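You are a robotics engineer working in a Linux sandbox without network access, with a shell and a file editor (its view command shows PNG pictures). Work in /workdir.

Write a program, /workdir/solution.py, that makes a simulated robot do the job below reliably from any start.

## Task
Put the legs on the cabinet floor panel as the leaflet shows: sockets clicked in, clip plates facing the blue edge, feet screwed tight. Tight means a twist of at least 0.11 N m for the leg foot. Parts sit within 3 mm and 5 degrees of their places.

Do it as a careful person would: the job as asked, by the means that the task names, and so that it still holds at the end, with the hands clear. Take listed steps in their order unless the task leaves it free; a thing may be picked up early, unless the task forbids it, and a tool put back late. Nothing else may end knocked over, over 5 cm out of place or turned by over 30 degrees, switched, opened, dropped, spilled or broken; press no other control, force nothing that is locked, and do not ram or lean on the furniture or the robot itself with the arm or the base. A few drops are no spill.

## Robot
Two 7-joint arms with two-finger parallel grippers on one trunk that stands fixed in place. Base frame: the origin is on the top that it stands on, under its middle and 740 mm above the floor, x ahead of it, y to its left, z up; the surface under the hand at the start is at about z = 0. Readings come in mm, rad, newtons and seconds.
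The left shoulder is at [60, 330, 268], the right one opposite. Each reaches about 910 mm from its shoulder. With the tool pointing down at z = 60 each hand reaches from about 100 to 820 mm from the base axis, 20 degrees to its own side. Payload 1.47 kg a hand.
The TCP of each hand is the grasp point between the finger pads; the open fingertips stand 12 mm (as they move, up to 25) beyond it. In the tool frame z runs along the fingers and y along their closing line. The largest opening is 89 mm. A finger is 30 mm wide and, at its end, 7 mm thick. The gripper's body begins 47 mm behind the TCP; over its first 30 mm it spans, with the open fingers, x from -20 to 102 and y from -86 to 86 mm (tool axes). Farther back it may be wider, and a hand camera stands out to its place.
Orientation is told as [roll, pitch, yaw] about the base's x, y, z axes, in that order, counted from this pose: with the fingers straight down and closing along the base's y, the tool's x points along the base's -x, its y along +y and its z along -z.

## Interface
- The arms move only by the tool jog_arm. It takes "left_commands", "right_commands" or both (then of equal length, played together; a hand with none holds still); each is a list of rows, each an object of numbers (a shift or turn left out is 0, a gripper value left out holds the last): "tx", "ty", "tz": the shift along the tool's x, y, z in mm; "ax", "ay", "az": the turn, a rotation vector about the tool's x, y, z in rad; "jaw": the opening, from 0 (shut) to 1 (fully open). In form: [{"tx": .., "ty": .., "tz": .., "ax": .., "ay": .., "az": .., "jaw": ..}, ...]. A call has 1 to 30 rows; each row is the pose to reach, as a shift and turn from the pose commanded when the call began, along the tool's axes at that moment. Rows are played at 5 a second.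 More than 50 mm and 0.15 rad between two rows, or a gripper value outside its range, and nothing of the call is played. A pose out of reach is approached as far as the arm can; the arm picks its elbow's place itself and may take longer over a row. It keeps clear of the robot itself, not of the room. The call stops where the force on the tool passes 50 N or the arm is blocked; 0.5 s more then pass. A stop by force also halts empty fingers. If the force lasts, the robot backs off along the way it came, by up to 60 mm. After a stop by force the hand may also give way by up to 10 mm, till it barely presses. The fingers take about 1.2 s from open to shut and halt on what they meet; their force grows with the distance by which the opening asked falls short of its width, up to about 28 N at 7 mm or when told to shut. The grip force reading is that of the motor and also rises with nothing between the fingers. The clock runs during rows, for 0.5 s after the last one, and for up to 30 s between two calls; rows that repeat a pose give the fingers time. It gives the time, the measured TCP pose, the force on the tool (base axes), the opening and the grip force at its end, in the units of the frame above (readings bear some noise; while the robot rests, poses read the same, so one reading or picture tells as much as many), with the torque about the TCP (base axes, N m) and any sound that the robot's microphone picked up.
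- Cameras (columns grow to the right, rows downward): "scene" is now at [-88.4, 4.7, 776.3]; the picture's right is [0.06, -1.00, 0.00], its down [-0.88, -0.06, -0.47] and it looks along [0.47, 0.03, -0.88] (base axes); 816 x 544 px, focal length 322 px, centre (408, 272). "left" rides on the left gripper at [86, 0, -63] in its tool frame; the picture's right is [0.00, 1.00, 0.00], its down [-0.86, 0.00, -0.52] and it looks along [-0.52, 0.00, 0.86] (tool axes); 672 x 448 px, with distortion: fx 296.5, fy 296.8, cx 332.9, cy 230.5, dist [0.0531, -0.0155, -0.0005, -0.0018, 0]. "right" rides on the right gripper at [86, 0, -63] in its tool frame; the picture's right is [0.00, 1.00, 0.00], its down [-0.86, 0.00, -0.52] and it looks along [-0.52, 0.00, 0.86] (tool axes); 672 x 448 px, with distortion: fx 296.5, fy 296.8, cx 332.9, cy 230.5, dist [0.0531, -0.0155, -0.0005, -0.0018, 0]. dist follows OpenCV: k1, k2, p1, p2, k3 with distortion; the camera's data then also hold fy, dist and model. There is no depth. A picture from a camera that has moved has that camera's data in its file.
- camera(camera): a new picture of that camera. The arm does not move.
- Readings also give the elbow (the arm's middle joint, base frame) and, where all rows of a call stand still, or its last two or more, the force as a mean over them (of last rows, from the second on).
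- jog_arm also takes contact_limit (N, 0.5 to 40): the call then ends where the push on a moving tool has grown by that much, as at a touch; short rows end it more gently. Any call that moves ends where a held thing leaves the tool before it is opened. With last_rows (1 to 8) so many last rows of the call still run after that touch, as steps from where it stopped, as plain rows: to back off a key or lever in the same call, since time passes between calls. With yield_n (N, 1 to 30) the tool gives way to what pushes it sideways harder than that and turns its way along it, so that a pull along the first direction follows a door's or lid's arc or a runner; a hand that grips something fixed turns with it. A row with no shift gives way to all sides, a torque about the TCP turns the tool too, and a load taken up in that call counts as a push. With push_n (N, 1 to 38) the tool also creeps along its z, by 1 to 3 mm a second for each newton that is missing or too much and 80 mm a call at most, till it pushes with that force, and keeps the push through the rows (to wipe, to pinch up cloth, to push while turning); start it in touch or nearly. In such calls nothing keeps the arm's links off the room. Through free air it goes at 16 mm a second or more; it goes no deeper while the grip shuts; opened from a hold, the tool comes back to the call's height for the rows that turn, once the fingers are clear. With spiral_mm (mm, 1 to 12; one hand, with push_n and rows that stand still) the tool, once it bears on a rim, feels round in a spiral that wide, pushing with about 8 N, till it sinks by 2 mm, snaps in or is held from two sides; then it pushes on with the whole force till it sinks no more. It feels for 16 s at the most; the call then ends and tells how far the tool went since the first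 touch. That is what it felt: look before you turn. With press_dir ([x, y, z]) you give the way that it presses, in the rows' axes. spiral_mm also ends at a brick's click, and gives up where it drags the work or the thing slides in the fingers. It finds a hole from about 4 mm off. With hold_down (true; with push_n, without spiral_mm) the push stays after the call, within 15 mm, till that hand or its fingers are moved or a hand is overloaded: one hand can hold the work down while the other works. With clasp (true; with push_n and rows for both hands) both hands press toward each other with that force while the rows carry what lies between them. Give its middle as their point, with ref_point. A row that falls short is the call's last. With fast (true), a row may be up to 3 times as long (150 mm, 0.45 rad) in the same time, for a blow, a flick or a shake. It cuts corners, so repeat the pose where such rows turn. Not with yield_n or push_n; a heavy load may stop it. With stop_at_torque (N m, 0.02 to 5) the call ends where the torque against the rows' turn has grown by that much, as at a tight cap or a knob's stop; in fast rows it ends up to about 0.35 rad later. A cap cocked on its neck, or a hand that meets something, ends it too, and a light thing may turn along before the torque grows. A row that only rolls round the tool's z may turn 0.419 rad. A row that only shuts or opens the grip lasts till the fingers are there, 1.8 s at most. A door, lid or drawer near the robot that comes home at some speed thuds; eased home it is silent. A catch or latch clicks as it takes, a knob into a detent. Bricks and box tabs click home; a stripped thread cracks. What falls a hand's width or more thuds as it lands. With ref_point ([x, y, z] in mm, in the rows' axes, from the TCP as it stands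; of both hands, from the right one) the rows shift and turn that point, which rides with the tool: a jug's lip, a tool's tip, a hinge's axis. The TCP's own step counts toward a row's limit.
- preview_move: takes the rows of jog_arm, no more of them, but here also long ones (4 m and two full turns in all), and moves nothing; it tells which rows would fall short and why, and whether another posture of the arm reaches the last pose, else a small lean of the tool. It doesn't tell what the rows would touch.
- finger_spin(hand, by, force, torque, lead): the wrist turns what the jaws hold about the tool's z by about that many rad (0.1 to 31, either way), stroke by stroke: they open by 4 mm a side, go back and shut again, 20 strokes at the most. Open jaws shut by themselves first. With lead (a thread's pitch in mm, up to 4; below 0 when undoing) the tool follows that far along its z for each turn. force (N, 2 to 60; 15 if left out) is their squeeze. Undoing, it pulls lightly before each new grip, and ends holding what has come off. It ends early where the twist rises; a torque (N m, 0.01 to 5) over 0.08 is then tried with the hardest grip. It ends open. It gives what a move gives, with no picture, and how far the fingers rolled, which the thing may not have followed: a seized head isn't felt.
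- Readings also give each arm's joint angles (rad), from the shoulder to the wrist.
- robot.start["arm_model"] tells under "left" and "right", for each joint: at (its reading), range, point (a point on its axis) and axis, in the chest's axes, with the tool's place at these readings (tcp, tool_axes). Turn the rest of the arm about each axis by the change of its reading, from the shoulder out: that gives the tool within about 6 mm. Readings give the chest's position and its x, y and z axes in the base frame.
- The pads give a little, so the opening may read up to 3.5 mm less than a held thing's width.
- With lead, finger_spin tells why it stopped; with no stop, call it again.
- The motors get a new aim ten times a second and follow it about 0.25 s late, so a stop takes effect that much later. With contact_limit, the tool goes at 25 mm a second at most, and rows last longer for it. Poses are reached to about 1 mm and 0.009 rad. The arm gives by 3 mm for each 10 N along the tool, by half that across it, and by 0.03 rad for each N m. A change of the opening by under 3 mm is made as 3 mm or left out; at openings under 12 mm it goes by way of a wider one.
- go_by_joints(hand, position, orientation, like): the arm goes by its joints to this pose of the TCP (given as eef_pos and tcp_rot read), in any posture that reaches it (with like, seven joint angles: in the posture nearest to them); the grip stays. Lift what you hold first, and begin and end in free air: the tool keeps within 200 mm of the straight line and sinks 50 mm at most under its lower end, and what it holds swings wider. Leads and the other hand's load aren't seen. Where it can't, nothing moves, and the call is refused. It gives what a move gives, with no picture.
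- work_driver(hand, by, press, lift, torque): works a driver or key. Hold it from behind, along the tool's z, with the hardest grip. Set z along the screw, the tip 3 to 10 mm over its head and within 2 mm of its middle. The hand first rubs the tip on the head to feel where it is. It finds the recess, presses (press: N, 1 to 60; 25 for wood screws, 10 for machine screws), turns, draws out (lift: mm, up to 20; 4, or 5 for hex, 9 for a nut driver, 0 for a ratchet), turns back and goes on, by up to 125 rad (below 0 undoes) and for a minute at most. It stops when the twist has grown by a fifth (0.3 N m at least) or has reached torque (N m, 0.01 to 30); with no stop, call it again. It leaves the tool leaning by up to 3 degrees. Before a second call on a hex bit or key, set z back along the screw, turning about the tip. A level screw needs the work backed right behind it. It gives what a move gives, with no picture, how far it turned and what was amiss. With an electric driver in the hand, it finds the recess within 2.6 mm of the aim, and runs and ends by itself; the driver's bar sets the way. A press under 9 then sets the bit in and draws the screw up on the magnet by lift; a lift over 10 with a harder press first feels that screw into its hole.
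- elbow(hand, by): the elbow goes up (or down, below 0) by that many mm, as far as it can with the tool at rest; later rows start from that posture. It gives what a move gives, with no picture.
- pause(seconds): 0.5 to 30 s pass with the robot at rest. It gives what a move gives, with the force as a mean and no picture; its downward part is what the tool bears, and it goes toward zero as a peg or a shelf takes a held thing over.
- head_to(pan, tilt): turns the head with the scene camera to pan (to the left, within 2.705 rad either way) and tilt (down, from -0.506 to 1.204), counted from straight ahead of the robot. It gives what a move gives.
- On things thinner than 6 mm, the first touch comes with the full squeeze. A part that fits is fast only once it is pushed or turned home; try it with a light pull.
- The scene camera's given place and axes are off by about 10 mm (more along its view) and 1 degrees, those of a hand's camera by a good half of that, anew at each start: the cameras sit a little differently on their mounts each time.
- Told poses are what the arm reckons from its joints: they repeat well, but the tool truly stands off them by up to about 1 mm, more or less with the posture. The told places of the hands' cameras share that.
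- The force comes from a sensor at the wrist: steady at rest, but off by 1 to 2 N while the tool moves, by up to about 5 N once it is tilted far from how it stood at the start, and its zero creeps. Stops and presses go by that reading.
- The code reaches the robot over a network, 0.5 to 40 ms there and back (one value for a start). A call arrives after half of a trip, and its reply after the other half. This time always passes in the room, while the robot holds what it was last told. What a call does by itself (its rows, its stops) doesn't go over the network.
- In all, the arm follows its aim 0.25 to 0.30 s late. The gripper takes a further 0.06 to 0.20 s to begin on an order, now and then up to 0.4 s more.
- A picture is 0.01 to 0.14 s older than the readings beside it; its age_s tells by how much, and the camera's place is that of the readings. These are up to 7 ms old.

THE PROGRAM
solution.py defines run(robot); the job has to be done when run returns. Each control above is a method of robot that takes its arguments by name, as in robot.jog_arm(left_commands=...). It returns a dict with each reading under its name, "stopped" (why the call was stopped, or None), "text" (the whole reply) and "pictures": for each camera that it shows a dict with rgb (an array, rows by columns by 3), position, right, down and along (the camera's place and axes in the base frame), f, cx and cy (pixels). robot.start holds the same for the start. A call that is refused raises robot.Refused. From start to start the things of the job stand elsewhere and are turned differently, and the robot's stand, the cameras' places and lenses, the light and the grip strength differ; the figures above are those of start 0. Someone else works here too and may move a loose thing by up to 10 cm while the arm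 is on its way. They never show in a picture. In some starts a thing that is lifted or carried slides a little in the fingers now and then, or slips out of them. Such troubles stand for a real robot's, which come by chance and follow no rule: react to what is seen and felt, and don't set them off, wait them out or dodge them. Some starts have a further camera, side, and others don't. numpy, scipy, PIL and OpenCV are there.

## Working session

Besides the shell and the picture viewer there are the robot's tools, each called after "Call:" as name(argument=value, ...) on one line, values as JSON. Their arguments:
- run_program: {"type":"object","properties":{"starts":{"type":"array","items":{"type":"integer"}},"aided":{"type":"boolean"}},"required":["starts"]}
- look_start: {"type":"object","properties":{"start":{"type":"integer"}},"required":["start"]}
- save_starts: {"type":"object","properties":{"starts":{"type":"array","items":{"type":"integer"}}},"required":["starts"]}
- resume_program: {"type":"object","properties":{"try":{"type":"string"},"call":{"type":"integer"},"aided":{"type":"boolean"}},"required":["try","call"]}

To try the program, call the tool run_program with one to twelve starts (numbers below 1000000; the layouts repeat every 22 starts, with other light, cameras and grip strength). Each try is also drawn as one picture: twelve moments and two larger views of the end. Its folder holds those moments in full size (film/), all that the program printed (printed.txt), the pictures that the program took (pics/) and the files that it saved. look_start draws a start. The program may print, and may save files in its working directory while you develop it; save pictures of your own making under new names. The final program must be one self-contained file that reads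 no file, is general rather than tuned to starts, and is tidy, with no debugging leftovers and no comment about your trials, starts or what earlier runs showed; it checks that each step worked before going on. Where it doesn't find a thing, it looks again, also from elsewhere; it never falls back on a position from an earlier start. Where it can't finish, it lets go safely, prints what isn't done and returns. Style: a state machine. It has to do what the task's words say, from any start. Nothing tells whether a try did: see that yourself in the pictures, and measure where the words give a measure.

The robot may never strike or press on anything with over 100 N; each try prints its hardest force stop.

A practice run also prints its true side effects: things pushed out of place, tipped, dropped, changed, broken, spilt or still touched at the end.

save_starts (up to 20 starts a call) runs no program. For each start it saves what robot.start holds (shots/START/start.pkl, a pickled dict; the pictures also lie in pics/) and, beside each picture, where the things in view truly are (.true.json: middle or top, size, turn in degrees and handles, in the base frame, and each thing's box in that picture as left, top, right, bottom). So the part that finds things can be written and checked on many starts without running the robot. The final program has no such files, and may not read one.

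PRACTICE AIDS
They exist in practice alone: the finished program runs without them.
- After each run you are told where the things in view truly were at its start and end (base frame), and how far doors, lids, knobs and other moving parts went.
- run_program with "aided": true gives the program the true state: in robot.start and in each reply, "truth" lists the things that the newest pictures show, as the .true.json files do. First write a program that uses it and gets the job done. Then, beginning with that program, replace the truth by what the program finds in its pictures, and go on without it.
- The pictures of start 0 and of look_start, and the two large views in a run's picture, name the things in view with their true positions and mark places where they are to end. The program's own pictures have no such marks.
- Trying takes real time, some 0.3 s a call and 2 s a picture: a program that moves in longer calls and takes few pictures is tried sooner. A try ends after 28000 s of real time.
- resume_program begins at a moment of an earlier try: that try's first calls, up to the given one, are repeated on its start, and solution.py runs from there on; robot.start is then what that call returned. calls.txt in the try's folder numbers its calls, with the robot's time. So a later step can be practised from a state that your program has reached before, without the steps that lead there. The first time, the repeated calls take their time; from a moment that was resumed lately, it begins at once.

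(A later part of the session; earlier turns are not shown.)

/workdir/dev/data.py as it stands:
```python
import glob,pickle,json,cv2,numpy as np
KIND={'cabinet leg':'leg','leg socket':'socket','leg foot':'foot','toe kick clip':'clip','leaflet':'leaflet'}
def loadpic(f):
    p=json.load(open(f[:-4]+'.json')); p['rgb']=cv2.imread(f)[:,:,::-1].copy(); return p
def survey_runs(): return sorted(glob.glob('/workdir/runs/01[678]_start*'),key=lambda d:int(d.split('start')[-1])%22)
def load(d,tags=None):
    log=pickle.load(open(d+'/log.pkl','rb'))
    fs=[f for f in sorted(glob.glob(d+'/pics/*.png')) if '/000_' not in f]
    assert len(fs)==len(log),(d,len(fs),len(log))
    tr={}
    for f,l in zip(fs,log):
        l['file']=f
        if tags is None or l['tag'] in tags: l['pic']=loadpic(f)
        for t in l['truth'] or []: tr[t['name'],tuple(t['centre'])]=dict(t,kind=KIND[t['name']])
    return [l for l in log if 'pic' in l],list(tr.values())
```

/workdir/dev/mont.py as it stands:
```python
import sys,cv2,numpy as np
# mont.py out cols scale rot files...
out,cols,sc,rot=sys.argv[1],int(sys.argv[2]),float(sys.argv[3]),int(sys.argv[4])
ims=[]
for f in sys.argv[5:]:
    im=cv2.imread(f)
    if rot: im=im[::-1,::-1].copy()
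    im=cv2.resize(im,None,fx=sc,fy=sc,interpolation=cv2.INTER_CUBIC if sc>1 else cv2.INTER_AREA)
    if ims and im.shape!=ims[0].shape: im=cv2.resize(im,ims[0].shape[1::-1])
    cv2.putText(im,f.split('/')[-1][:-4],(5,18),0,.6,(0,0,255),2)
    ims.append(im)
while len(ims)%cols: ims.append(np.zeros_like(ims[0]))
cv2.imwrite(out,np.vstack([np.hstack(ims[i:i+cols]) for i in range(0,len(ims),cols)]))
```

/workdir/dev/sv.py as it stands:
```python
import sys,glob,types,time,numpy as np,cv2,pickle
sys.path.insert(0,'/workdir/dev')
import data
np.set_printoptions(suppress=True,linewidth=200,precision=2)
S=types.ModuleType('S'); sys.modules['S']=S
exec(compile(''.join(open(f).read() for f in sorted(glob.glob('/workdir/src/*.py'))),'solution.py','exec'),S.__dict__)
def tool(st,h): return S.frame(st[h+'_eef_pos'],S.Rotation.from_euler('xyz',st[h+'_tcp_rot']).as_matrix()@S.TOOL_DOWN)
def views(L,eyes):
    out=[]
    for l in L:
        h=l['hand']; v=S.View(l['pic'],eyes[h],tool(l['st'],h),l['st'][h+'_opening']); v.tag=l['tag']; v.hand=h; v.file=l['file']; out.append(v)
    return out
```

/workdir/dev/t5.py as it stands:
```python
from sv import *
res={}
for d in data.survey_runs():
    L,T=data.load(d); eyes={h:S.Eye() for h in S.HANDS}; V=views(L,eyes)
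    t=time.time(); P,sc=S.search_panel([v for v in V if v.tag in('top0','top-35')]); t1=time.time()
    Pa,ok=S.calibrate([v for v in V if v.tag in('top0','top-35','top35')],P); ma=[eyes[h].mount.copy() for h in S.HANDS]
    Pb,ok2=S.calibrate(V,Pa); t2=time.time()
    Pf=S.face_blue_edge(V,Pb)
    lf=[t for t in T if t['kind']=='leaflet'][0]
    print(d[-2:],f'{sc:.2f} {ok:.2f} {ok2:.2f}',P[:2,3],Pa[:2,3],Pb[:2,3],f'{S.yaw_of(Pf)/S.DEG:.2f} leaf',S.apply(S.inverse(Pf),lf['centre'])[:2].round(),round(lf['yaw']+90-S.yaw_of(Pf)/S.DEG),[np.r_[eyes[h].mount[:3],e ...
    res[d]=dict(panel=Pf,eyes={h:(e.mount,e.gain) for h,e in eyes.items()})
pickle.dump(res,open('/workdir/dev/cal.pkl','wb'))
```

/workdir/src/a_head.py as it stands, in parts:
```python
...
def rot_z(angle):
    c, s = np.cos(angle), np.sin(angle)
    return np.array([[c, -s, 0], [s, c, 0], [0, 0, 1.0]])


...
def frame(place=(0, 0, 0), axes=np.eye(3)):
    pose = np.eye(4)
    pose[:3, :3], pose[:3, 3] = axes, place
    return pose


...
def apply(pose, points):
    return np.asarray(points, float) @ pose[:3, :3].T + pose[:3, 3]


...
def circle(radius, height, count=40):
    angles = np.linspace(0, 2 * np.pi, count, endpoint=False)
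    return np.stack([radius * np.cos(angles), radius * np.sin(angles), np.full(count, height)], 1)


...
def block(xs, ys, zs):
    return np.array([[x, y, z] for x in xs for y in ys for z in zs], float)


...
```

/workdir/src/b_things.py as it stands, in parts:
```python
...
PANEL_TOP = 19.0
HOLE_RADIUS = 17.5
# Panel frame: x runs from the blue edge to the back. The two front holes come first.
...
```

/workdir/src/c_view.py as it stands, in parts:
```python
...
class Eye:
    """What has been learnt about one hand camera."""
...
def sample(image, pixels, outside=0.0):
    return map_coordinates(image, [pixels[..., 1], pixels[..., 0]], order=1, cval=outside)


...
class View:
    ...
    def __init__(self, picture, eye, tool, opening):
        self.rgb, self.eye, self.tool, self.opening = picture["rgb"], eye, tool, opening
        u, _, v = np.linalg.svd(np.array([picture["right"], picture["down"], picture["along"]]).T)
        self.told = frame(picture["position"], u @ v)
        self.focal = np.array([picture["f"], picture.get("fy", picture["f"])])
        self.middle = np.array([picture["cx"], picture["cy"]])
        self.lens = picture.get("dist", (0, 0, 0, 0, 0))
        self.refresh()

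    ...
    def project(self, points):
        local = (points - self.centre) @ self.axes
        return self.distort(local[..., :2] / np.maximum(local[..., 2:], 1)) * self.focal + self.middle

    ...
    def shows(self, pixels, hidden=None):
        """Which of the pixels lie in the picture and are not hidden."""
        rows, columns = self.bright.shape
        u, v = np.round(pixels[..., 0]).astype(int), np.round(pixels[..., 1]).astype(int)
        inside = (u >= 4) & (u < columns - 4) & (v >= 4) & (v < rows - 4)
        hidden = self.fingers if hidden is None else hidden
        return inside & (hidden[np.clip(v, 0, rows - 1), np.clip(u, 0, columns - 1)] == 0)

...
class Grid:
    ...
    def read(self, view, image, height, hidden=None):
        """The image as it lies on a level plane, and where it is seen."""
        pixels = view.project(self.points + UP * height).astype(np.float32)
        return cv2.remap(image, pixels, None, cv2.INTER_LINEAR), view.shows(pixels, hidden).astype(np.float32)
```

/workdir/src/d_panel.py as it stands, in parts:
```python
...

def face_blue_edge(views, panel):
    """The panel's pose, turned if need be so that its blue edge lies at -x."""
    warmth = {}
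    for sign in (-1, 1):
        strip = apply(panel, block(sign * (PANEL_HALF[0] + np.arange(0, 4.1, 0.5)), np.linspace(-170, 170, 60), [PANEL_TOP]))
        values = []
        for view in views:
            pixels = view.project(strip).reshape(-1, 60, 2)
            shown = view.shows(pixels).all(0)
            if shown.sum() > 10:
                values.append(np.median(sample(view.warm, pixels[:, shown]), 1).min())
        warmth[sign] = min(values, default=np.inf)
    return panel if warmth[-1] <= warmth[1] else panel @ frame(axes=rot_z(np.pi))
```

```bash
cd /workdir; cat dev/t6.py dev/t3.py | head -130; ls runs/016_start1 runs/016_start1/pics; python3 -c "
import sys; sys.path.insert(0,'dev')
import data
L,T=data.load('runs/016_start1',[])
for t in T: print(t)
"
```

```text
from sv import *
from scipy.optimize import least_squares
C=pickle.load(open('cal.pkl','rb')); tiles=[]
for d in data.survey_runs()[::2]:
    L,T=data.load(d); eyes={h:S.Eye(*C[d]['eyes'][h]) for h in S.HANDS}; V=views(L,eyes); P=C[d]['panel']
    if abs(S.yaw_of(P))>2: P=P@S.frame(axes=S.rot_z(np.pi))
    for h in S.HANDS:
        W=[v for v in V if v.hand==h and (v.tag[:3] in('cal','ver','top','par'))]
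        M=[S.match_panel(v,P,3) for v in W]; W=[v for v,m in zip(W,M) if len(m[0])>60]; M=[m for m in M if len(m[0])>60]
        f0=W[0].focal.copy(); c0=W[0].middle.copy(); l0=np.array(W[0].lens)
        grp=np.r_[np.zeros(128,int),np.repeat([1,2,3,4],[36,24,36,24])]
        def res(p,mode):
            Q=S.frame((p[0],p[1],p[17] if mode>1 else 0),S.rot_z(p[2])); pts=S.PANEL_POINTS-S.PANEL_NORMALS*(p[9:14][grp][:,None] if mode>0 else 0); pts=S.apply(Q,pts); r=[]
            for k,(v,(u,f,n)) in enumerate(zip(W,M)):
                v.focal=f0*(1+(p[14] if mode>1 else 0)); v.middle=c0+(p[15:17] if mode>1 else 0); v.lens=l0+np.r_[p[18] if mode>1 else 0,0,0,0,0]
                m=p[3:9]+(p[19+6*k:25+6*k] if mode>2 else 0)
                r.append(((v.aim(m).project(pts[u])-f)*n).sum(1))
            if mode>2: r.append(p[19:]/np.tile([.5,.5,.5,.002,.002,.002],len(W))*.5)
            r.append([p[10]-p[12]] if 0 else [0])
            return np.concatenate(r)
        p0=np.r_[P[:2,3],S.yaw_of(P),eyes[h].mount,np.zeros(10+6*len(W))]; o=''
        for mode in(0,1,2,3):
            n=[9,14,19,len(p0)][mode]
            f=least_squares(lambda x:np.r_[res(np.r_[x,p0[n:]],mode),(x[10]-x[12])*0 if n>12 else 0,(x[11]-x[13])*9 if n>12 else 0,x[12]*9 if n>12 else 0],p0[:n],loss='cauchy',f_scale=.5,x_scale='jac',max_nfev=15)
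            o+=f' {np.median(np.abs(f.fun)):.2f}'
            if mode==2: x2=f.x
        x=f.x
        print(d[-2:],h[0],len(W),o,'grow',x[9:14],f'f {x[14]*100:.2f}% c',x[15:17].round(1),f'z {x[17]:.1f} k1 {x[18]:.3f}','per-view sd',x[19:].reshape(-1,6).std(0)*[1,1,1,57,57,57])
        for v in W: v.focal=f0; v.middle=c0; v.lens=l0; v.aim(eyes[h].mount)
    v=[v for v in V if v.tag=='cal1'][0]; row=[]
    for sg in(-1,1):
        pts=S.apply(P,S.block(sg*np.arange(125,155,.25),np.arange(-30,30,.25),[19])); uv=v.project(pts).reshape(120,240,2).astype(np.float32)
        row.append(cv2.remap(v.rgb,uv,None,cv2.INTER_CUBIC)[:,:,::-1])
    tiles.append(np.vstack(row))
cv2.imwrite('../view/a.png',np.vstack([np.hstack(tiles[:5]),np.hstack(tiles[5:10])]))
import numpy as np, cv2, pickle, math, time
from scipy.spatial.transform import Rotation as Rot
R0=np.diag([-1.,1,-1])
def rpy(r,p,y): return Rot.from_euler('xyz',[r,p,y]).as_matrix()@R0
class H:
    def __init__(s,robot):
        s.r=robot; s.st=robot.start; s.n=0
    def pose(s,h): return np.array(s.st[h+'_eef_pos']), rpy(*s.st[h+'_tcp_rot'])
    def rows(s,h,p,R,jaw=None,step=45,astep=.14):
        p0,Rr=s.pose(h)
        d=Rr.T@(np.array(p,float)-p0); w=Rot.from_matrix(Rr.T@R).as_rotvec()
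        n=int(max(1,np.ceil(np.linalg.norm(d)/step),np.ceil(np.linalg.norm(w)/astep)))
        out=[]
        for k in range(1,n+1):
            f=k/n
            r=dict(zip(('tx','ty','tz','ax','ay','az'),map(float,np.r_[d*f,w*f])))
            if jaw is not None: r['jaw']=jaw
            out.append(r)
        return out
    def show(s,h,tag=''):
        st=s.st
        print(tag,'t',st['t'],h,st[h+'_eef_pos'],st[h+'_tcp_rot'],'F',st[h+'_contact_force'],'T',st[h+'_ft_torque'],'op',st[h+'_opening'],st[h+'_grasp_force'],'q',st[h+'_joint angles'],'stop',st['stopped'])
    def move(s,h,p,R,jaw=None,step=45,hold=0,**kw):
        rows=s.rows(h,p,R,jaw,step); rows+=[rows[-1]]*hold
        s.st=s.r.jog_arm(**{h+'_commands':rows[:30]},**kw); s.show(h,'move'); return s.st
    def jaw(s,h,j,n=1):
        s.st=s.r.jog_arm(**{h+'_commands':[{'jaw':j}]*n}); s.show(h,'jaw')
    def cam(s,h,tag=''):
        r=s.r.camera(camera=h); s.n+=1
        d={k:v for k,v in r.items() if k not in('pictures',)}; d['pic']=r['pictures'][h]; d['hand']=h; d['tag']=tag
        pickle.dump(d,open(f'v{s.n:03d}_{h}_{tag}.pkl','wb'))
        return r['pictures'][h]
    def go(s,h,p,R,jaw=None,**kw):
        while True:
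            rows=s.rows(h,p,R,jaw)
            s.st=s.r.jog_arm(**{h+'_commands':(rows+[rows[-1]]*2)[:30]},**kw)
            if len(rows)<=30: break
        s.show(h,'go')
SH={'left':np.array([60.,330,268]),'right':np.array([60.,-330,268])}
SG={'left':np.array([-1.,1,-1,1,-1,1,-1]),'right':np.ones(7)}
LO=np.array([-3.054,-2.024,-3.054,-.052,-3.054,-1.658,-3.054]); HI=np.array([3.054,2.059,3.054,3.159,3.054,3.106,3.054])
UA=np.array([52.5,0,293]); FA=np.array([-77.5,0,342.5]); WR=np.array([-76,0,246.8]); T0=np.diag([-1.,-1,1])
def Rz(a): c,s=np.cos(a),np.sin(a); return np.array([[c,-s,0],[s,c,0],[0,0,1.]])
def Ry(a): c,s=np.cos(a),np.sin(a); return np.array([[c,0,s],[0,1.,0],[-s,0,c]])
def wrap(a): return (a+np.pi)%(2*np.pi)-np.pi
def fk(h,q):
    q=np.array(q)*SG[h]; R3=Rz(q[0])@Ry(q[1])@Rz(q[2]); R4=R3@Ry(q[3]); R6=R4@Rz(q[4])@Ry(q[5])
    E=SH[h]+R3@UA; W=E+R4@FA
    return W+R6@WR,R6@Rz(q[6])@T0,E,W
def ik(h,p,R,deltas=(0,)):
    out=[]; d=(R@T0).T@(np.array(p)-SH[h]); base=np.pi-np.arctan2(d[1],d[0])
    for dl in deltas:
        q7=wrap(base+dl); R6=R@T0@Rz(-q7); v=R6.T@(np.array(p)-SH[h])-WR
        c=(v@v-UA@UA-FA@FA)/2/np.linalg.norm(UA)/np.linalg.norm(FA)
        if abs(c)>1: continue
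        q4=np.arctan2(UA[0],UA[2])-np.arctan2(FA[0],FA[2])+np.arccos(c); w=Ry(-q4)@UA+FA
        k=w[2]/np.hypot(v[0],v[2])
        if abs(k)>1: continue
        for sg in(1,-1):
            q6=wrap(-np.arctan2(v[0],v[2])+sg*np.arccos(k)); u=Ry(q6)@v
            q5=wrap(np.arctan2(0,w[0])-np.arctan2(u[1],u[0])); R3=R6@Ry(-q6)@Rz(-q5)@Ry(-q4)
            for s2 in(1,-1):
                q2=s2*np.arccos(np.clip(R3[2,2],-1,1)); q1=np.arctan2(s2*R3[1,2],s2*R3[0,2]); q3=np.arctan2(s2*R3[2,1],-s2*R3[2,0])
                q=np.array([q1,q2,q3,q4,q5,q6,q7])
                if (q>LO).all() and (q<HI).all(): out.append(q*SG[h])
    return out
def best(h,p,R):
    c=ik(h,p,R,np.radians(np.arange(-180,180,5)))
    return min(c,key=lambda q:q[2]**2+q[4]**2) if c else None
np.set_printoptions(suppress=True,linewidth=200,precision=3)
s=pickle.load(open('../shots/0/start.pkl','rb'))
for h in ('left','right'):
    p,R,E,W=fk(h,s[h+'_joint angles']); print(p,s[h+'_eef_pos'],E,s[h+'_elbow'],R.ravel())
    q=best(h,p,R); print(q,fk(h,q)[0])
for r in (100,130,160,190,220):
  for z in (25,135):
    c=ik('right',[60+r,-330,z],rpy(0,0,2.0),np.radians(np.arange(-180,180,20)))
    c=[q for q in c if abs(q[2])<1.6 and fk('right',q)[2][2]>300]
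    print(r,z); 
    for q in c: print('   ',q,fk('right',q)[2])
runs/016_start1:
calls.txt
film
film.png
log.pkl
pics
printed.txt
solution.py

runs/016_start1/pics:
000_left.json
000_left.png
000_right.json
000_right.png
000_scene.json
000_scene.png
000_side.json
000_side.png
007_left.json
007_left.png
010_left.json
010_left.png
012_left.json
012_left.png
014_left.json
014_left.png
017_left.json
017_left.png
019_left.json
019_left.png
022_left.json
022_left.png
024_left.json
024_left.png
027_left.json
027_left.png
029_left.json
029_left.png
033_left.json
033_left.png
035_right.json
035_right.png
037_right.json
037_right.png
039_right.json
039_right.png
042_right.json
042_right.png
044_right.json
044_right.png
047_right.json
047_right.png
049_right.json
049_right.png
052_right.json
052_right.png
054_right.json
054_right.png
057_right.json
057_right.png
060_right.json
060_right.png
{'name': 'cabinet leg', 'centre': [664.0, 284.0, 52.0], 'size': [38.0, 38.0, 104.0], 'yaw': 77.0, 'tilt': 0, 'foot_top_z': [0.0, 105.0], 'kind': 'leg'}
{'name': 'toe kick clip', 'centre': [346.0, 225.0, 10.0], 'size': [50.0, 55.0, 20.0], 'yaw': -126.0, 'tilt': 0, 'foot_top_z': [0.0, 20.0], 'kind': 'clip'}
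{'name': 'cabinet leg', 'centre': [596.0, -390.0, 52.0], 'size': [38.0, 38.0, 104.0], 'yaw': -171.0, 'tilt': 0, 'foot_top_z': [0.0, 105.0], 'kind': 'leg'}
{'name': 'toe kick clip', 'centre': [208.0, -335.0, 10.0], 'size': [50.0, 55.0, 20.0], 'yaw': 29.0, 'tilt': 0, 'foot_top_z': [0.0, 20.0], 'kind': 'clip'}
{'name': 'cabinet leg', 'centre': [434.0, 341.0, 52.0], 'size': [38.0, 38.0, 104.0], 'yaw': 38.0, 'tilt': 0, 'foot_top_z': [0.0, 105.0], 'kind': 'leg'}
{'name': 'cabinet leg', 'centre': [194.0, -201.0, 52.0], 'size': [38.0, 38.0, 104.0], 'yaw': 124.0, 'tilt': 0, 'foot_top_z': [0.0, 105.0], 'kind': 'leg'}
{'name': 'leg socket', 'centre': [416.0, 451.0, 18.0], 'size': [58.0, 58.0, 35.0], 'yaw': 175.0, 'tilt': 0, 'foot_top_z': [0.0, 35.0], 'kind': 'socket'}
{'name': 'leg foot', 'centre': [295.0, 417.0, 19.0], 'size': [54.0, 54.0, 38.0], 'yaw': 61.0, 'tilt': 0, 'foot_top_z': [0.0, 38.0], 'kind': 'foot'}
{'name': 'leg socket', 'centre': [379.0, -520.0, 18.0], 'size': [58.0, 58.0, 35.0], 'yaw': -82.0, 'tilt': 0, 'foot_top_z': [0.0, 35.0], 'kind': 'socket'}
{'name': 'leg foot', 'centre': [113.0, -462.0, 19.0], 'size': [54.0, 54.0, 38.0], 'yaw': 52.0, 'tilt': 0, 'foot_top_z': [0.0, 38.0], 'kind': 'foot'}
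{'name': 'leg socket', 'centre': [173.0, 161.0, 18.0], 'size': [58.0, 58.0, 35.0], 'yaw': 132.0, 'tilt': 0, 'foot_top_z': [0.0, 35.0], 'kind': 'socket'}
{'name': 'leg foot', 'centre': [560.0, 229.0, 19.0], 'size': [54.0, 54.0, 38.0], 'yaw': 61.0, 'tilt': 0, 'foot_top_z': [0.0, 38.0], 'kind': 'foot'}
{'name': 'leg socket', 'centre': [307.0, -344.0, 18.0], 'size': [58.0, 58.0, 35.0], 'yaw': 94.0, 'tilt': 0, 'foot_top_z': [0.0, 35.0], 'kind': 'socket'}
{'name': 'leg foot', 'centre': [470.0, -405.0, 19.0], 'size': [54.0, 54.0, 38.0], 'yaw': 23.0, 'tilt': 0, 'foot_top_z': [0.0, 38.0], 'kind': 'foot'}
{'name': 'leaflet', 'centre': [621.0, -69.0, 133.0], 'size': [420.0, 193.0, 265.0], 'yaw': -94.0, 'tilt': 0, 'foot_top_z': [0.0, 265.0], 'kind': 'leaflet'}
```

View /workdir/start0/pics/000_scene.png

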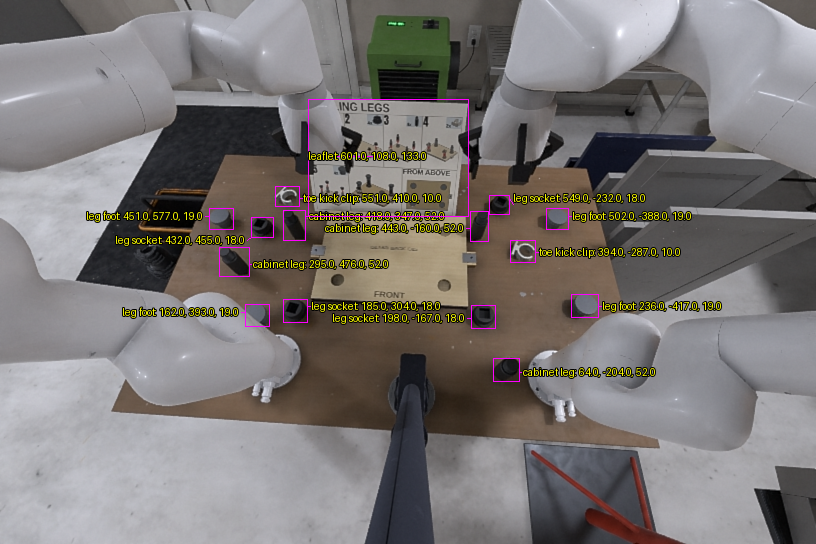

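```bash
cd /workdir; python3 dev/mont.py view/a.png 3 0.9 0 runs/016_start1/pics/0{07,10,12,33,17,24,35,37,39}_*.png
```

```text
(no output)
```

View /workdir/view/a.png

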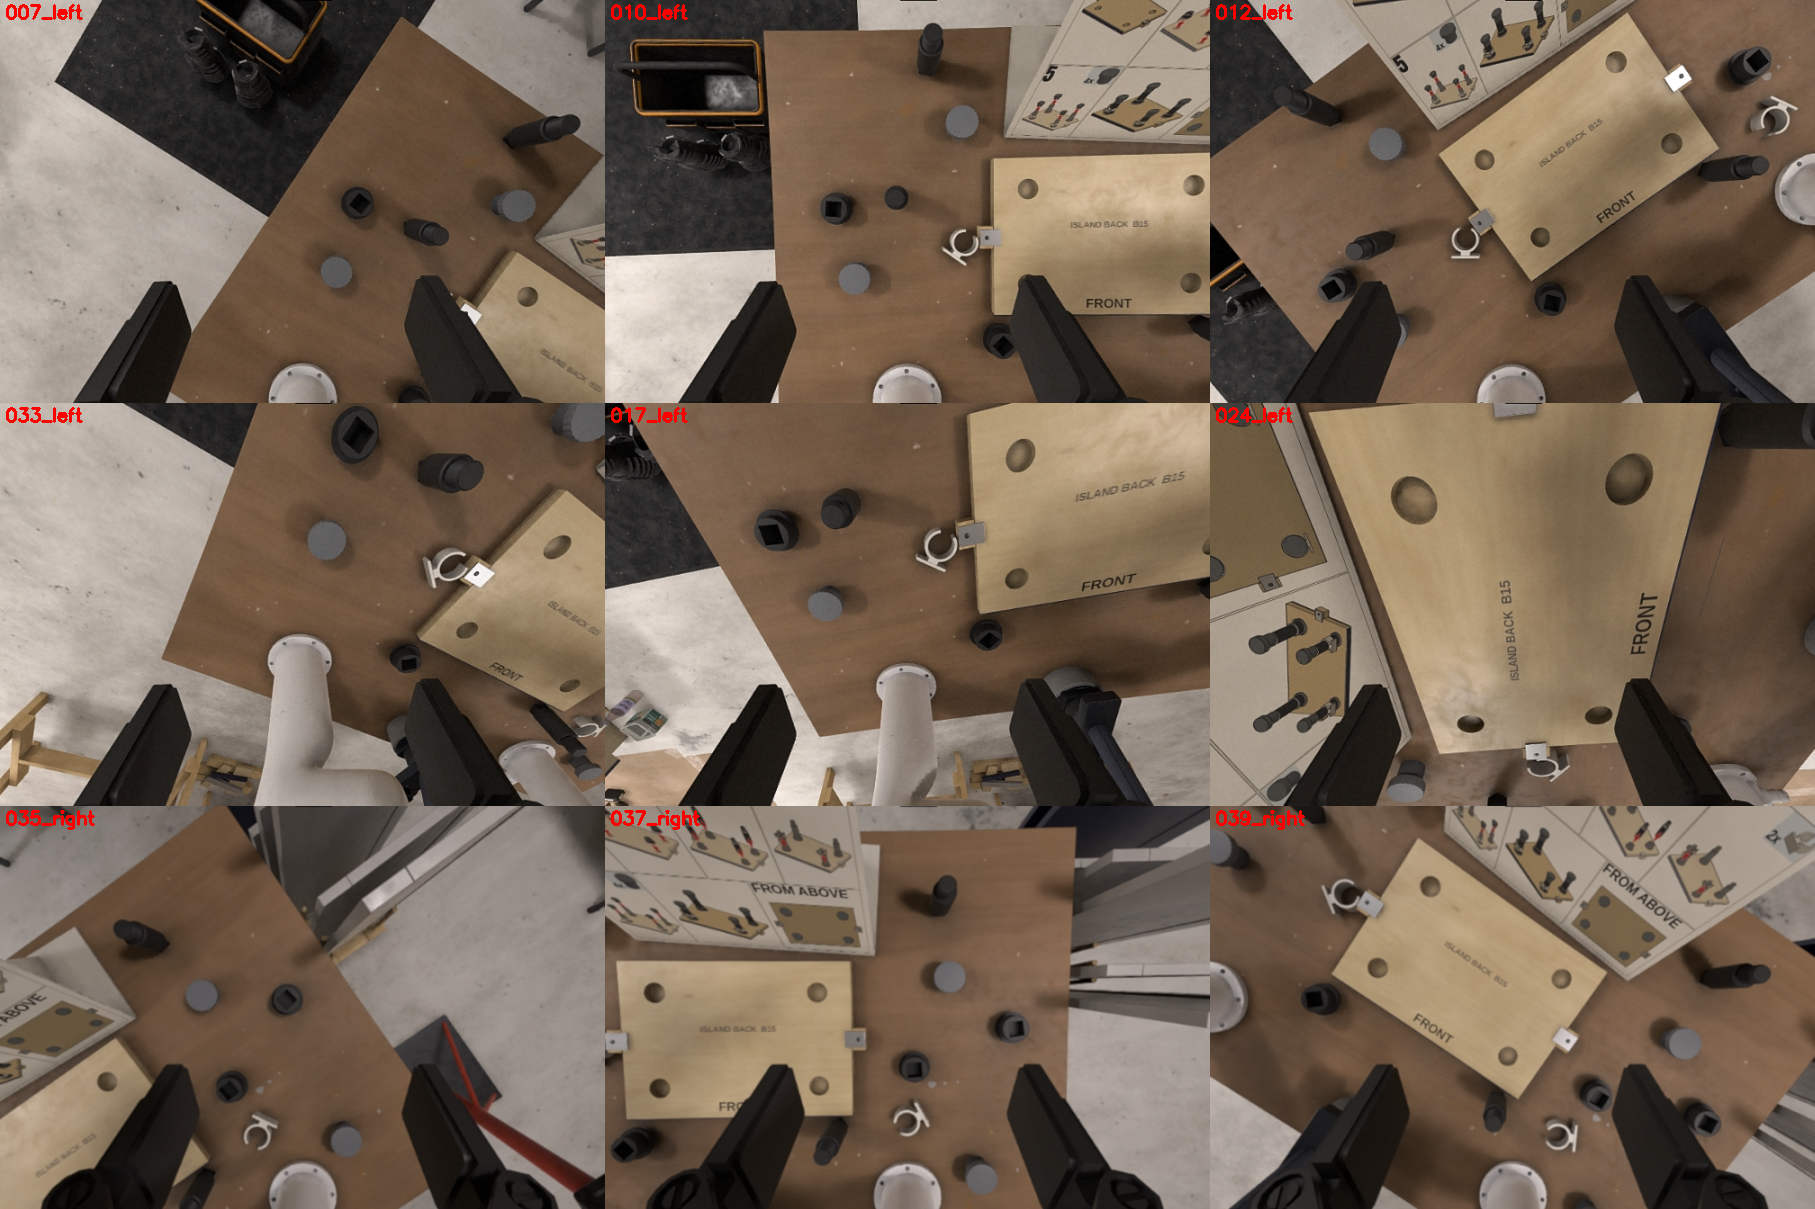

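```bash
cd /workdir/dev; python3 - <<'E'
import re
s=open('../src/c_view.py').read()
s=s.replace('np.array([picture["cx"], picture["cy"]])','np.array([picture["cx"], picture["cy"]]) - 0.5')
open('../src/c_view.py','w').write(s)
s=open('../src/b_things.py').read()
s=s.replace('HOLE_RADIUS = 17.5','HOLE_RADIUS = 17.3')
open('../src/b_things.py','w').write(s)
s=open('../src/d_panel.py').read()
i=s.index('def face_blue_edge')
s=s[:i]+'''def face_blue_edge(views, panel):
    """The panel's pose, turned if need be so that the blue edge, with FRONT printed along it, lies at -x."""
    ink = {}
    for sign in (-1, 1):
        strip = apply(panel, block(sign * np.arange(102, 132), np.arange(-40, 40), [PANEL_TOP]))
        shares = []
        for view in views:
            pixels = view.project(strip)
            if view.shows(pixels).mean() > 0.9:
                values = sample(view.bright, pixels[view.shows(pixels)])
                shares.append(np.mean(values < 0.7 * np.percentile(values, 80)))
        ink[sign] = np.median(shares) if shares else 0.0
    return panel if ink[-1] >= ink[1] else panel @ frame(axes=rot_z(np.pi))
'''
open('../src/d_panel.py','w').write(s)
E
python3 t5.py | cut -c1-140
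python3 - <<'E'
import sys; sys.path.insert(0,'/workdir/dev')
from sv import *
C=pickle.load(open('/workdir/dev/cal.pkl','rb'))
d='/workdir/runs/016_start1'
L,T=data.load(d); eyes={h:S.Eye(*C[d]['eyes'][h]) for h in S.HANDS}; V=views(L,eyes)
ims=[]
for v in V:
    if v.tag in('vert-100','vert100','cal0','cal3') or (v.hand=='right' and v.tag in('top35','top0','park')):
        im=v.rgb[:,:,::-1].copy()
        for z in (0,50,100,200,300,400):
            c=S.circle(50 if z<60 else 30,z)+[-88*z/776,0,0]
            if ((c-v.centre)@v.axes[:,2]>30).all(): cv2.polylines(im,[v.project(c).astype(np.int32)],True,(0,255,0))
        cv2.putText(im,v.hand+v.tag+v.file[-14:],(5,18),0,.6,(0,0,255),2); ims.append(im)
print(len(ims))
ims=(ims+[ims[0]*0]*12)[:12]
cv2.imwrite('/workdir/view/a.png',np.vstack([np.hstack(ims[i:i+3]) for i in range(0,12,3)]))
E
```

```text
44 0.82 1.00 0.89 [355.  65.] [359.65  70.83] [359.88  70.07] 0.04 leaf [241.  38.] 0 [array([-4.3, -2.6, -1.2, -0.2, -0.2, -0.3]), array([ 
t1 0.75 1.00 0.95 [360. -30.] [359.36 -30.38] [359.46 -29.78] 0.01 leaf [262. -39.] -4 [array([ 1.8, -2.6,  0.1,  0.5, -0.1,  1.2]), array([
46 0.76 0.98 0.95 [315.  20.] [311.36  20.4 ] [310.2  20.5] 0.11 leaf [248. -20.] -1 [array([ 1.2,  1.2, 17.8,  0.1,  0.5,  0.3]), array([-3
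t3 0.82 0.98 0.95 [360.  70.] [360.46  70.24] [360.1   70.78] 0.04 leaf [250.  26.] 3 [array([ 1.7, -0.9,  7.9,  0.1, -0.1, -0. ]), array([-
48 0.76 1.00 0.97 [365. -25.] [359.37 -29.57] [360.12 -29.92] 0.01 leaf [245. -25.] -1 [array([ 2.9,  2. ,  2.1, -0.1, -0.3,  0.9]), array([
49 0.73 1.00 0.94 [310. 125.] [309.76 119.68] [309.53 119.33] -0.02 leaf [264.   9.] 3 [array([ 2.5,  2. , 17.3, -0. , -0. ,  0.5]), array([
50 0.74 0.99 0.85 [355. -30.] [360.49 -30.52] [360.37 -30.59] -0.03 leaf [254. -10.] 3 [array([ -6.3,   0.7, -10.3,   0.6,  -0.2,  -0.3]), a
51 0.77 0.99 0.92 [360.  70.] [359.93  71.  ] [359.9   70.38] -0.05 leaf [255.  18.] -2 [array([-6.1,  2.1,  8.9,  0. ,  0.3,  0.3]), array(
52 0.81 1.00 0.97 [360.  70.] [358.69  71.07] [359.54  70.24] 0.03 leaf [252. -20.] 2 [array([-3.1,  2.7,  9.7,  0.4,  0.8, -0.3]), array([ 
53 0.75 1.00 0.94 [310.  20.] [310.6   18.94] [311.15  19.58] -0.02 leaf [259.  -0.] 3 [array([ 1.8,  1. , -8.3,  0.1,  0. ,  0.5]), array([
54 0.78 1.00 0.95 [365.  70.] [360.45  70.23] [360.63  69.86] 0.01 leaf [268.   0.] 0 [array([ 2.8,  5.2, -8.7,  0.3, -0.1, -0.1]), array([-
11 0.77 1.00 0.89 [260. 175.] [259.78 170.14] [259.88 169.38] 0.04 leaf [265. -39.] -3 [array([ 3.1, -1.4,  2.9,  0.2,  0.5,  0.6]), array([
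56 0.61 1.00 0.90 [315.  20.] [309.54  19.95] [310.02  20.4 ] -0.02 leaf [268.  21.] 1 [array([ 2.7,  1.5,  3.5, -0.2,  0.2, -0.1]), array([
13 0.82 1.00 0.93 [ 340. -120.] [ 345.95 -120.98] [ 346.14 -120.48] 44.97 leaf [251.  -1.] 3 [array([-0.7, -6.8, -2.1, -0.4, -0.2,  0.1]), a
58 0.69 0.98 0.90 [310. 125.] [311.09 120.01] [310.81 120.15] -0.02 leaf [251.  11.] 0 [array([ 3. ,  4.6, -4.6,  0.3,  0.2, -0.3]), array([
59 0.76 1.00 0.96 [360. -25.] [360.14 -31.07] [359.93 -29.85] 0.04 leaf [258. -68.] -2 [array([ 2. ,  3.8,  6.9,  0.4,  0.2, -0.3]), array([
60 0.83 0.99 0.94 [320. 120.] [309.98 120.7 ] [309.26 121.05] 0.15 leaf [270. -48.] 0 [array([ 0.4, 10.5, -7. , -0.3,  0.1,  0.2]), array([-
61 0.72 1.00 0.94 [365.  65.] [359.24  68.73] [359.57  69.81] 0.01 leaf [240. -16.] 0 [array([-4. ,  5.3,  9.4, -0.1, -0.1,  0.3]), array([-
62 0.56 1.00 0.85 [260. 120.] [259.47 120.57] [259.8  119.49] -0.06 leaf [247. -39.] 0 [array([ 2.1,  1.2, -0.5, -0.3, -0.2,  0.2]), array([
63 0.79 1.00 0.94 [360.  75.] [360.3   69.43] [359.71  69.77] -0.09 leaf [267.  -7.] -1 [array([0.4, 7.2, 6.2, 0.6, 0.6, 0.1]), array([-1.3,
64 0.78 1.00 0.87 [355. -30.] [360.   -30.65] [360.33 -30.3 ] 0.01 leaf [270.   5.] 1 [array([ 0.8, -0.5, -6.8,  0.9,  0.5,  0. ]), array([-
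65 0.75 1.00 0.95 [355.  70.] [358.98  70.53] [359.75  70.39] -0.02 leaf [257.  -4.] 4 [array([ 1.2, -0. , -6.4,  0.1, -0.5, -0.2]), array([
11
```

View /workdir/view/a.png

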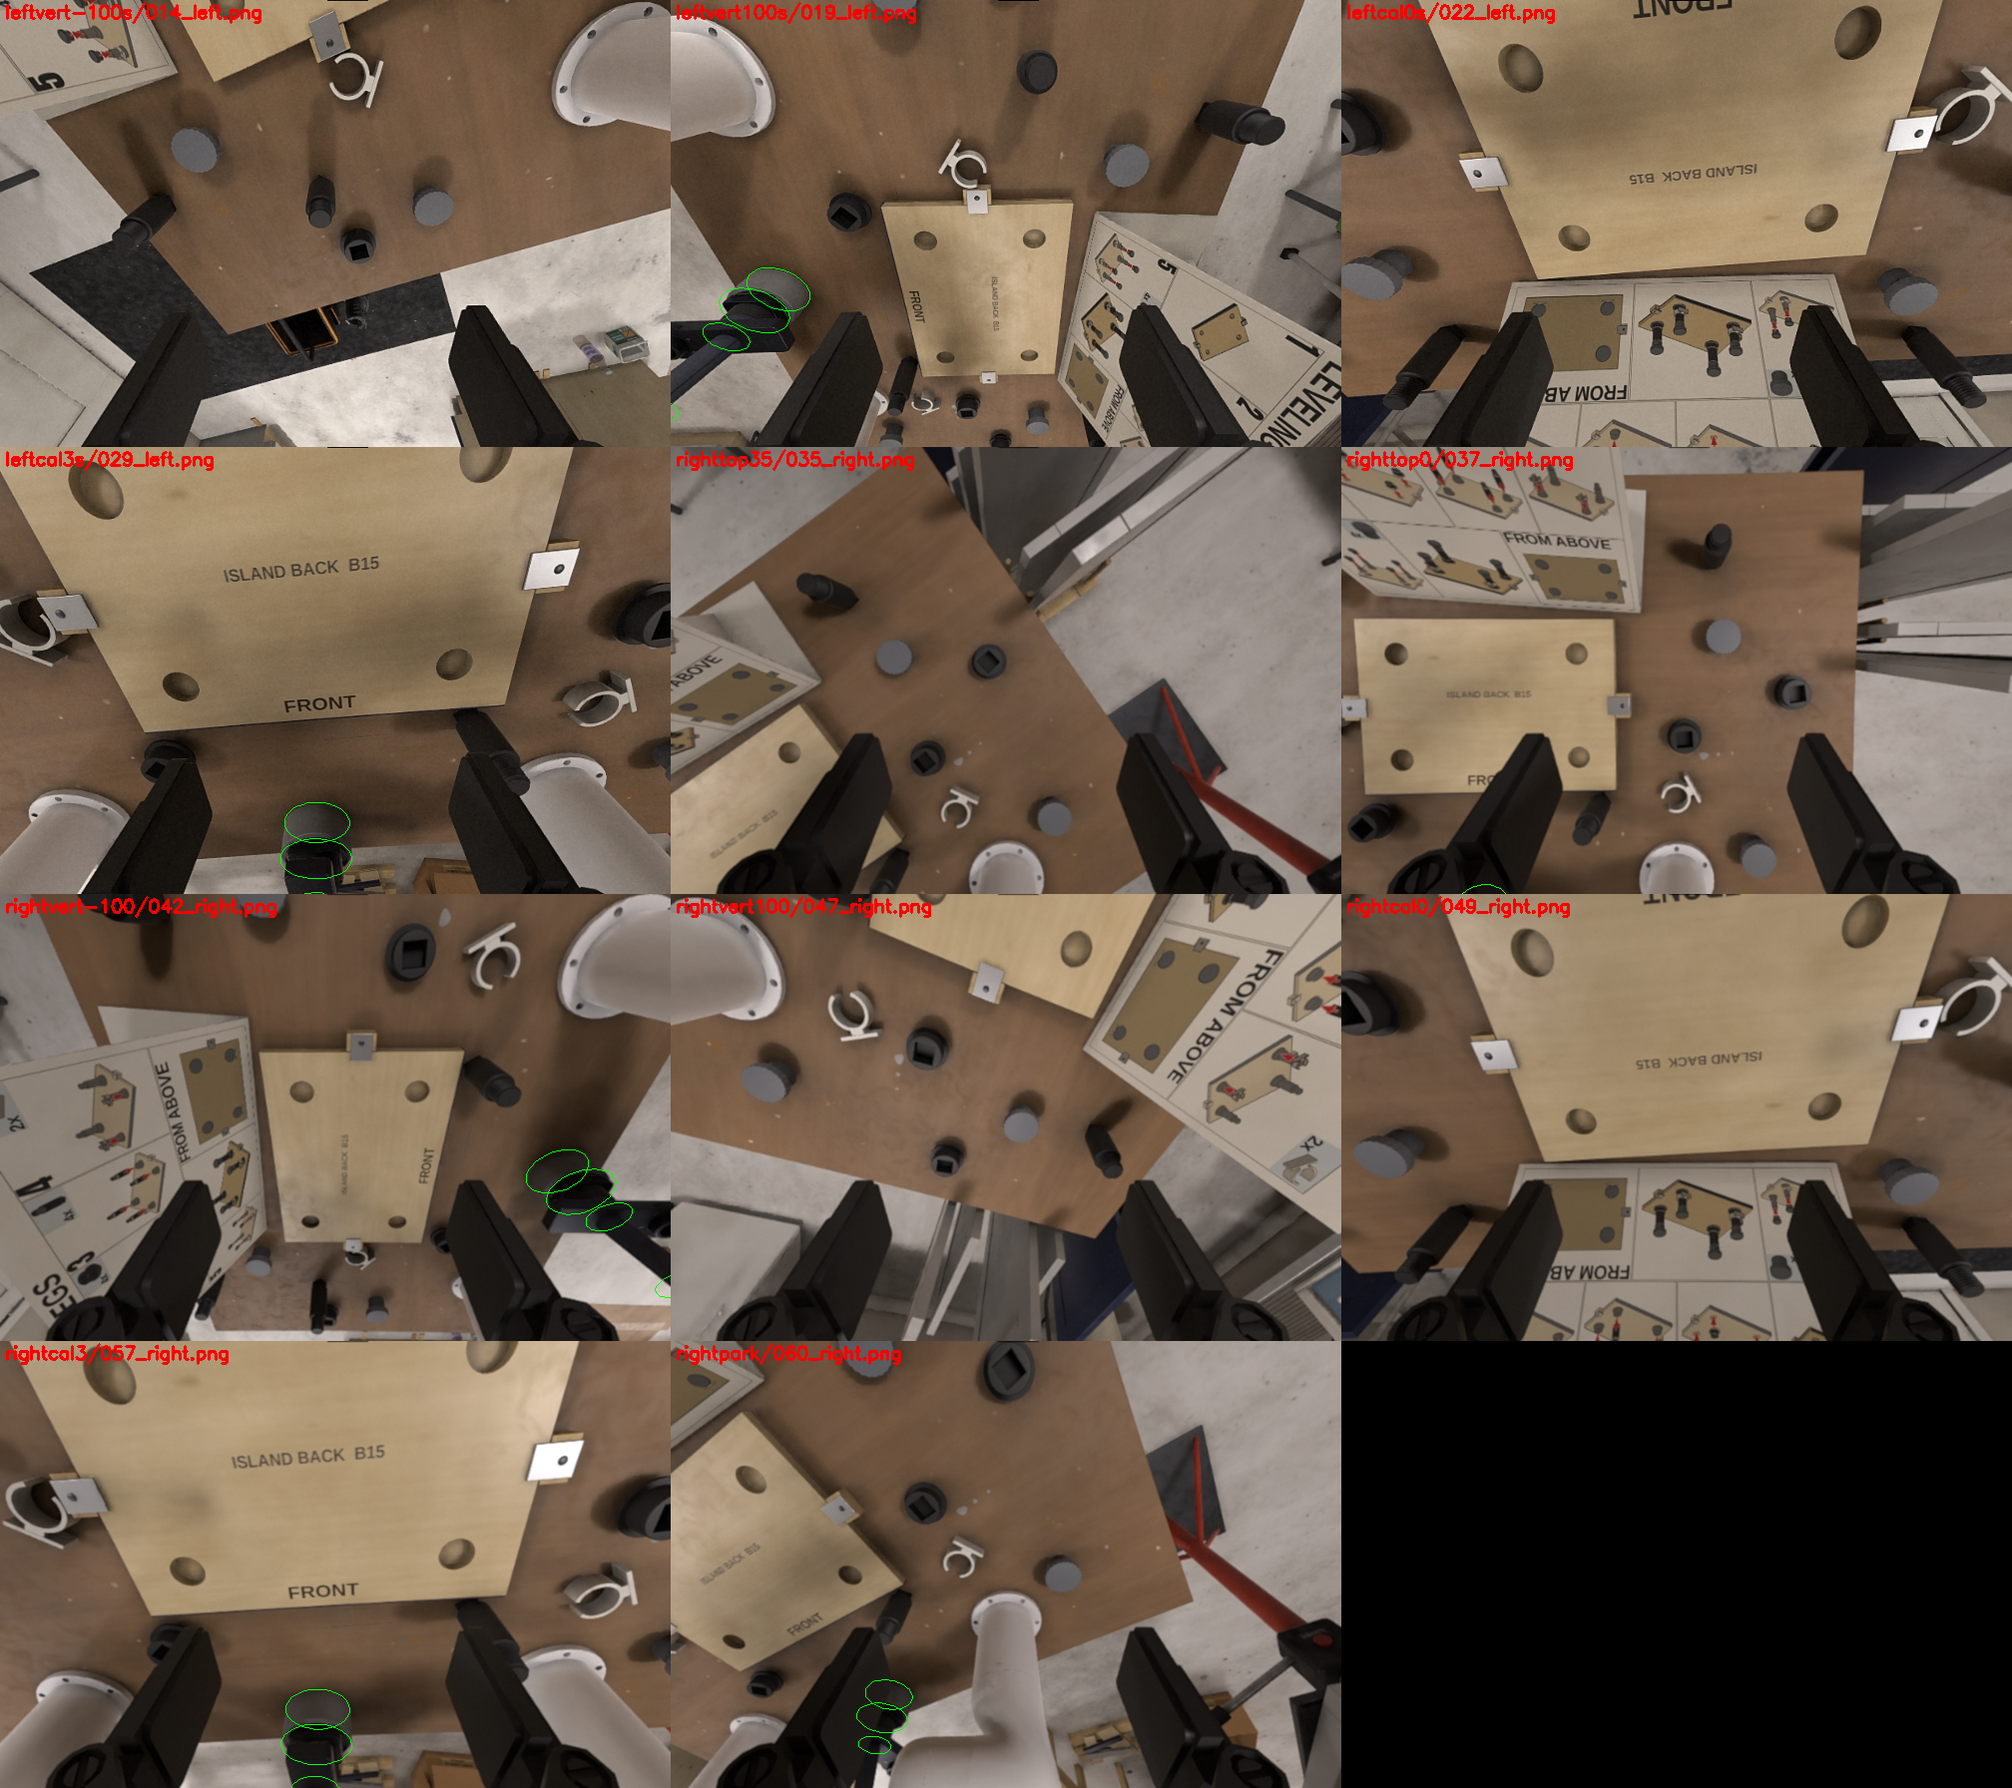

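```bash
cd /workdir/dev; python3 - <<'E'
import cv2,numpy as np
d='/workdir/runs/016_start1/pics/'
def crop(f,x,y,w,h,s=3):
    im=cv2.imread(d+f)[y:y+h,x:x+w]; im=cv2.resize(im,None,fx=s,fy=s,interpolation=cv2.INTER_CUBIC)
    im=(255*(im/255.)**.6).astype(np.uint8)
    for u in range((x+19)//20*20,x+w,20): cv2.putText(im,str(u),((u-x)*s,12),0,.35,(0,0,255)); cv2.line(im,((u-x)*s,0),((u-x)*s,4),(0,0,255))
    for v in range((y+19)//20*20,y+h,20): cv2.putText(im,str(v),(5,(v-y)*s+4),0,.35,(0,0,255)); cv2.line(im,(0,(v-y)*s),(4,(v-y)*s),(0,0,255))
    return im
cv2.imwrite('/workdir/view/a.png',np.vstack([np.hstack([crop('035_right.png',300,0,200,180),crop('037_right.png',472,60,200,180),crop('047_right.png',220,268,200,180)]),np.hstack([crop('019_left.png',0,240,200,180),crop('042_right.png',472,230,200,180),crop('017_left.png',440,268,200,180)])]))
E
```

```text
(no output)
```

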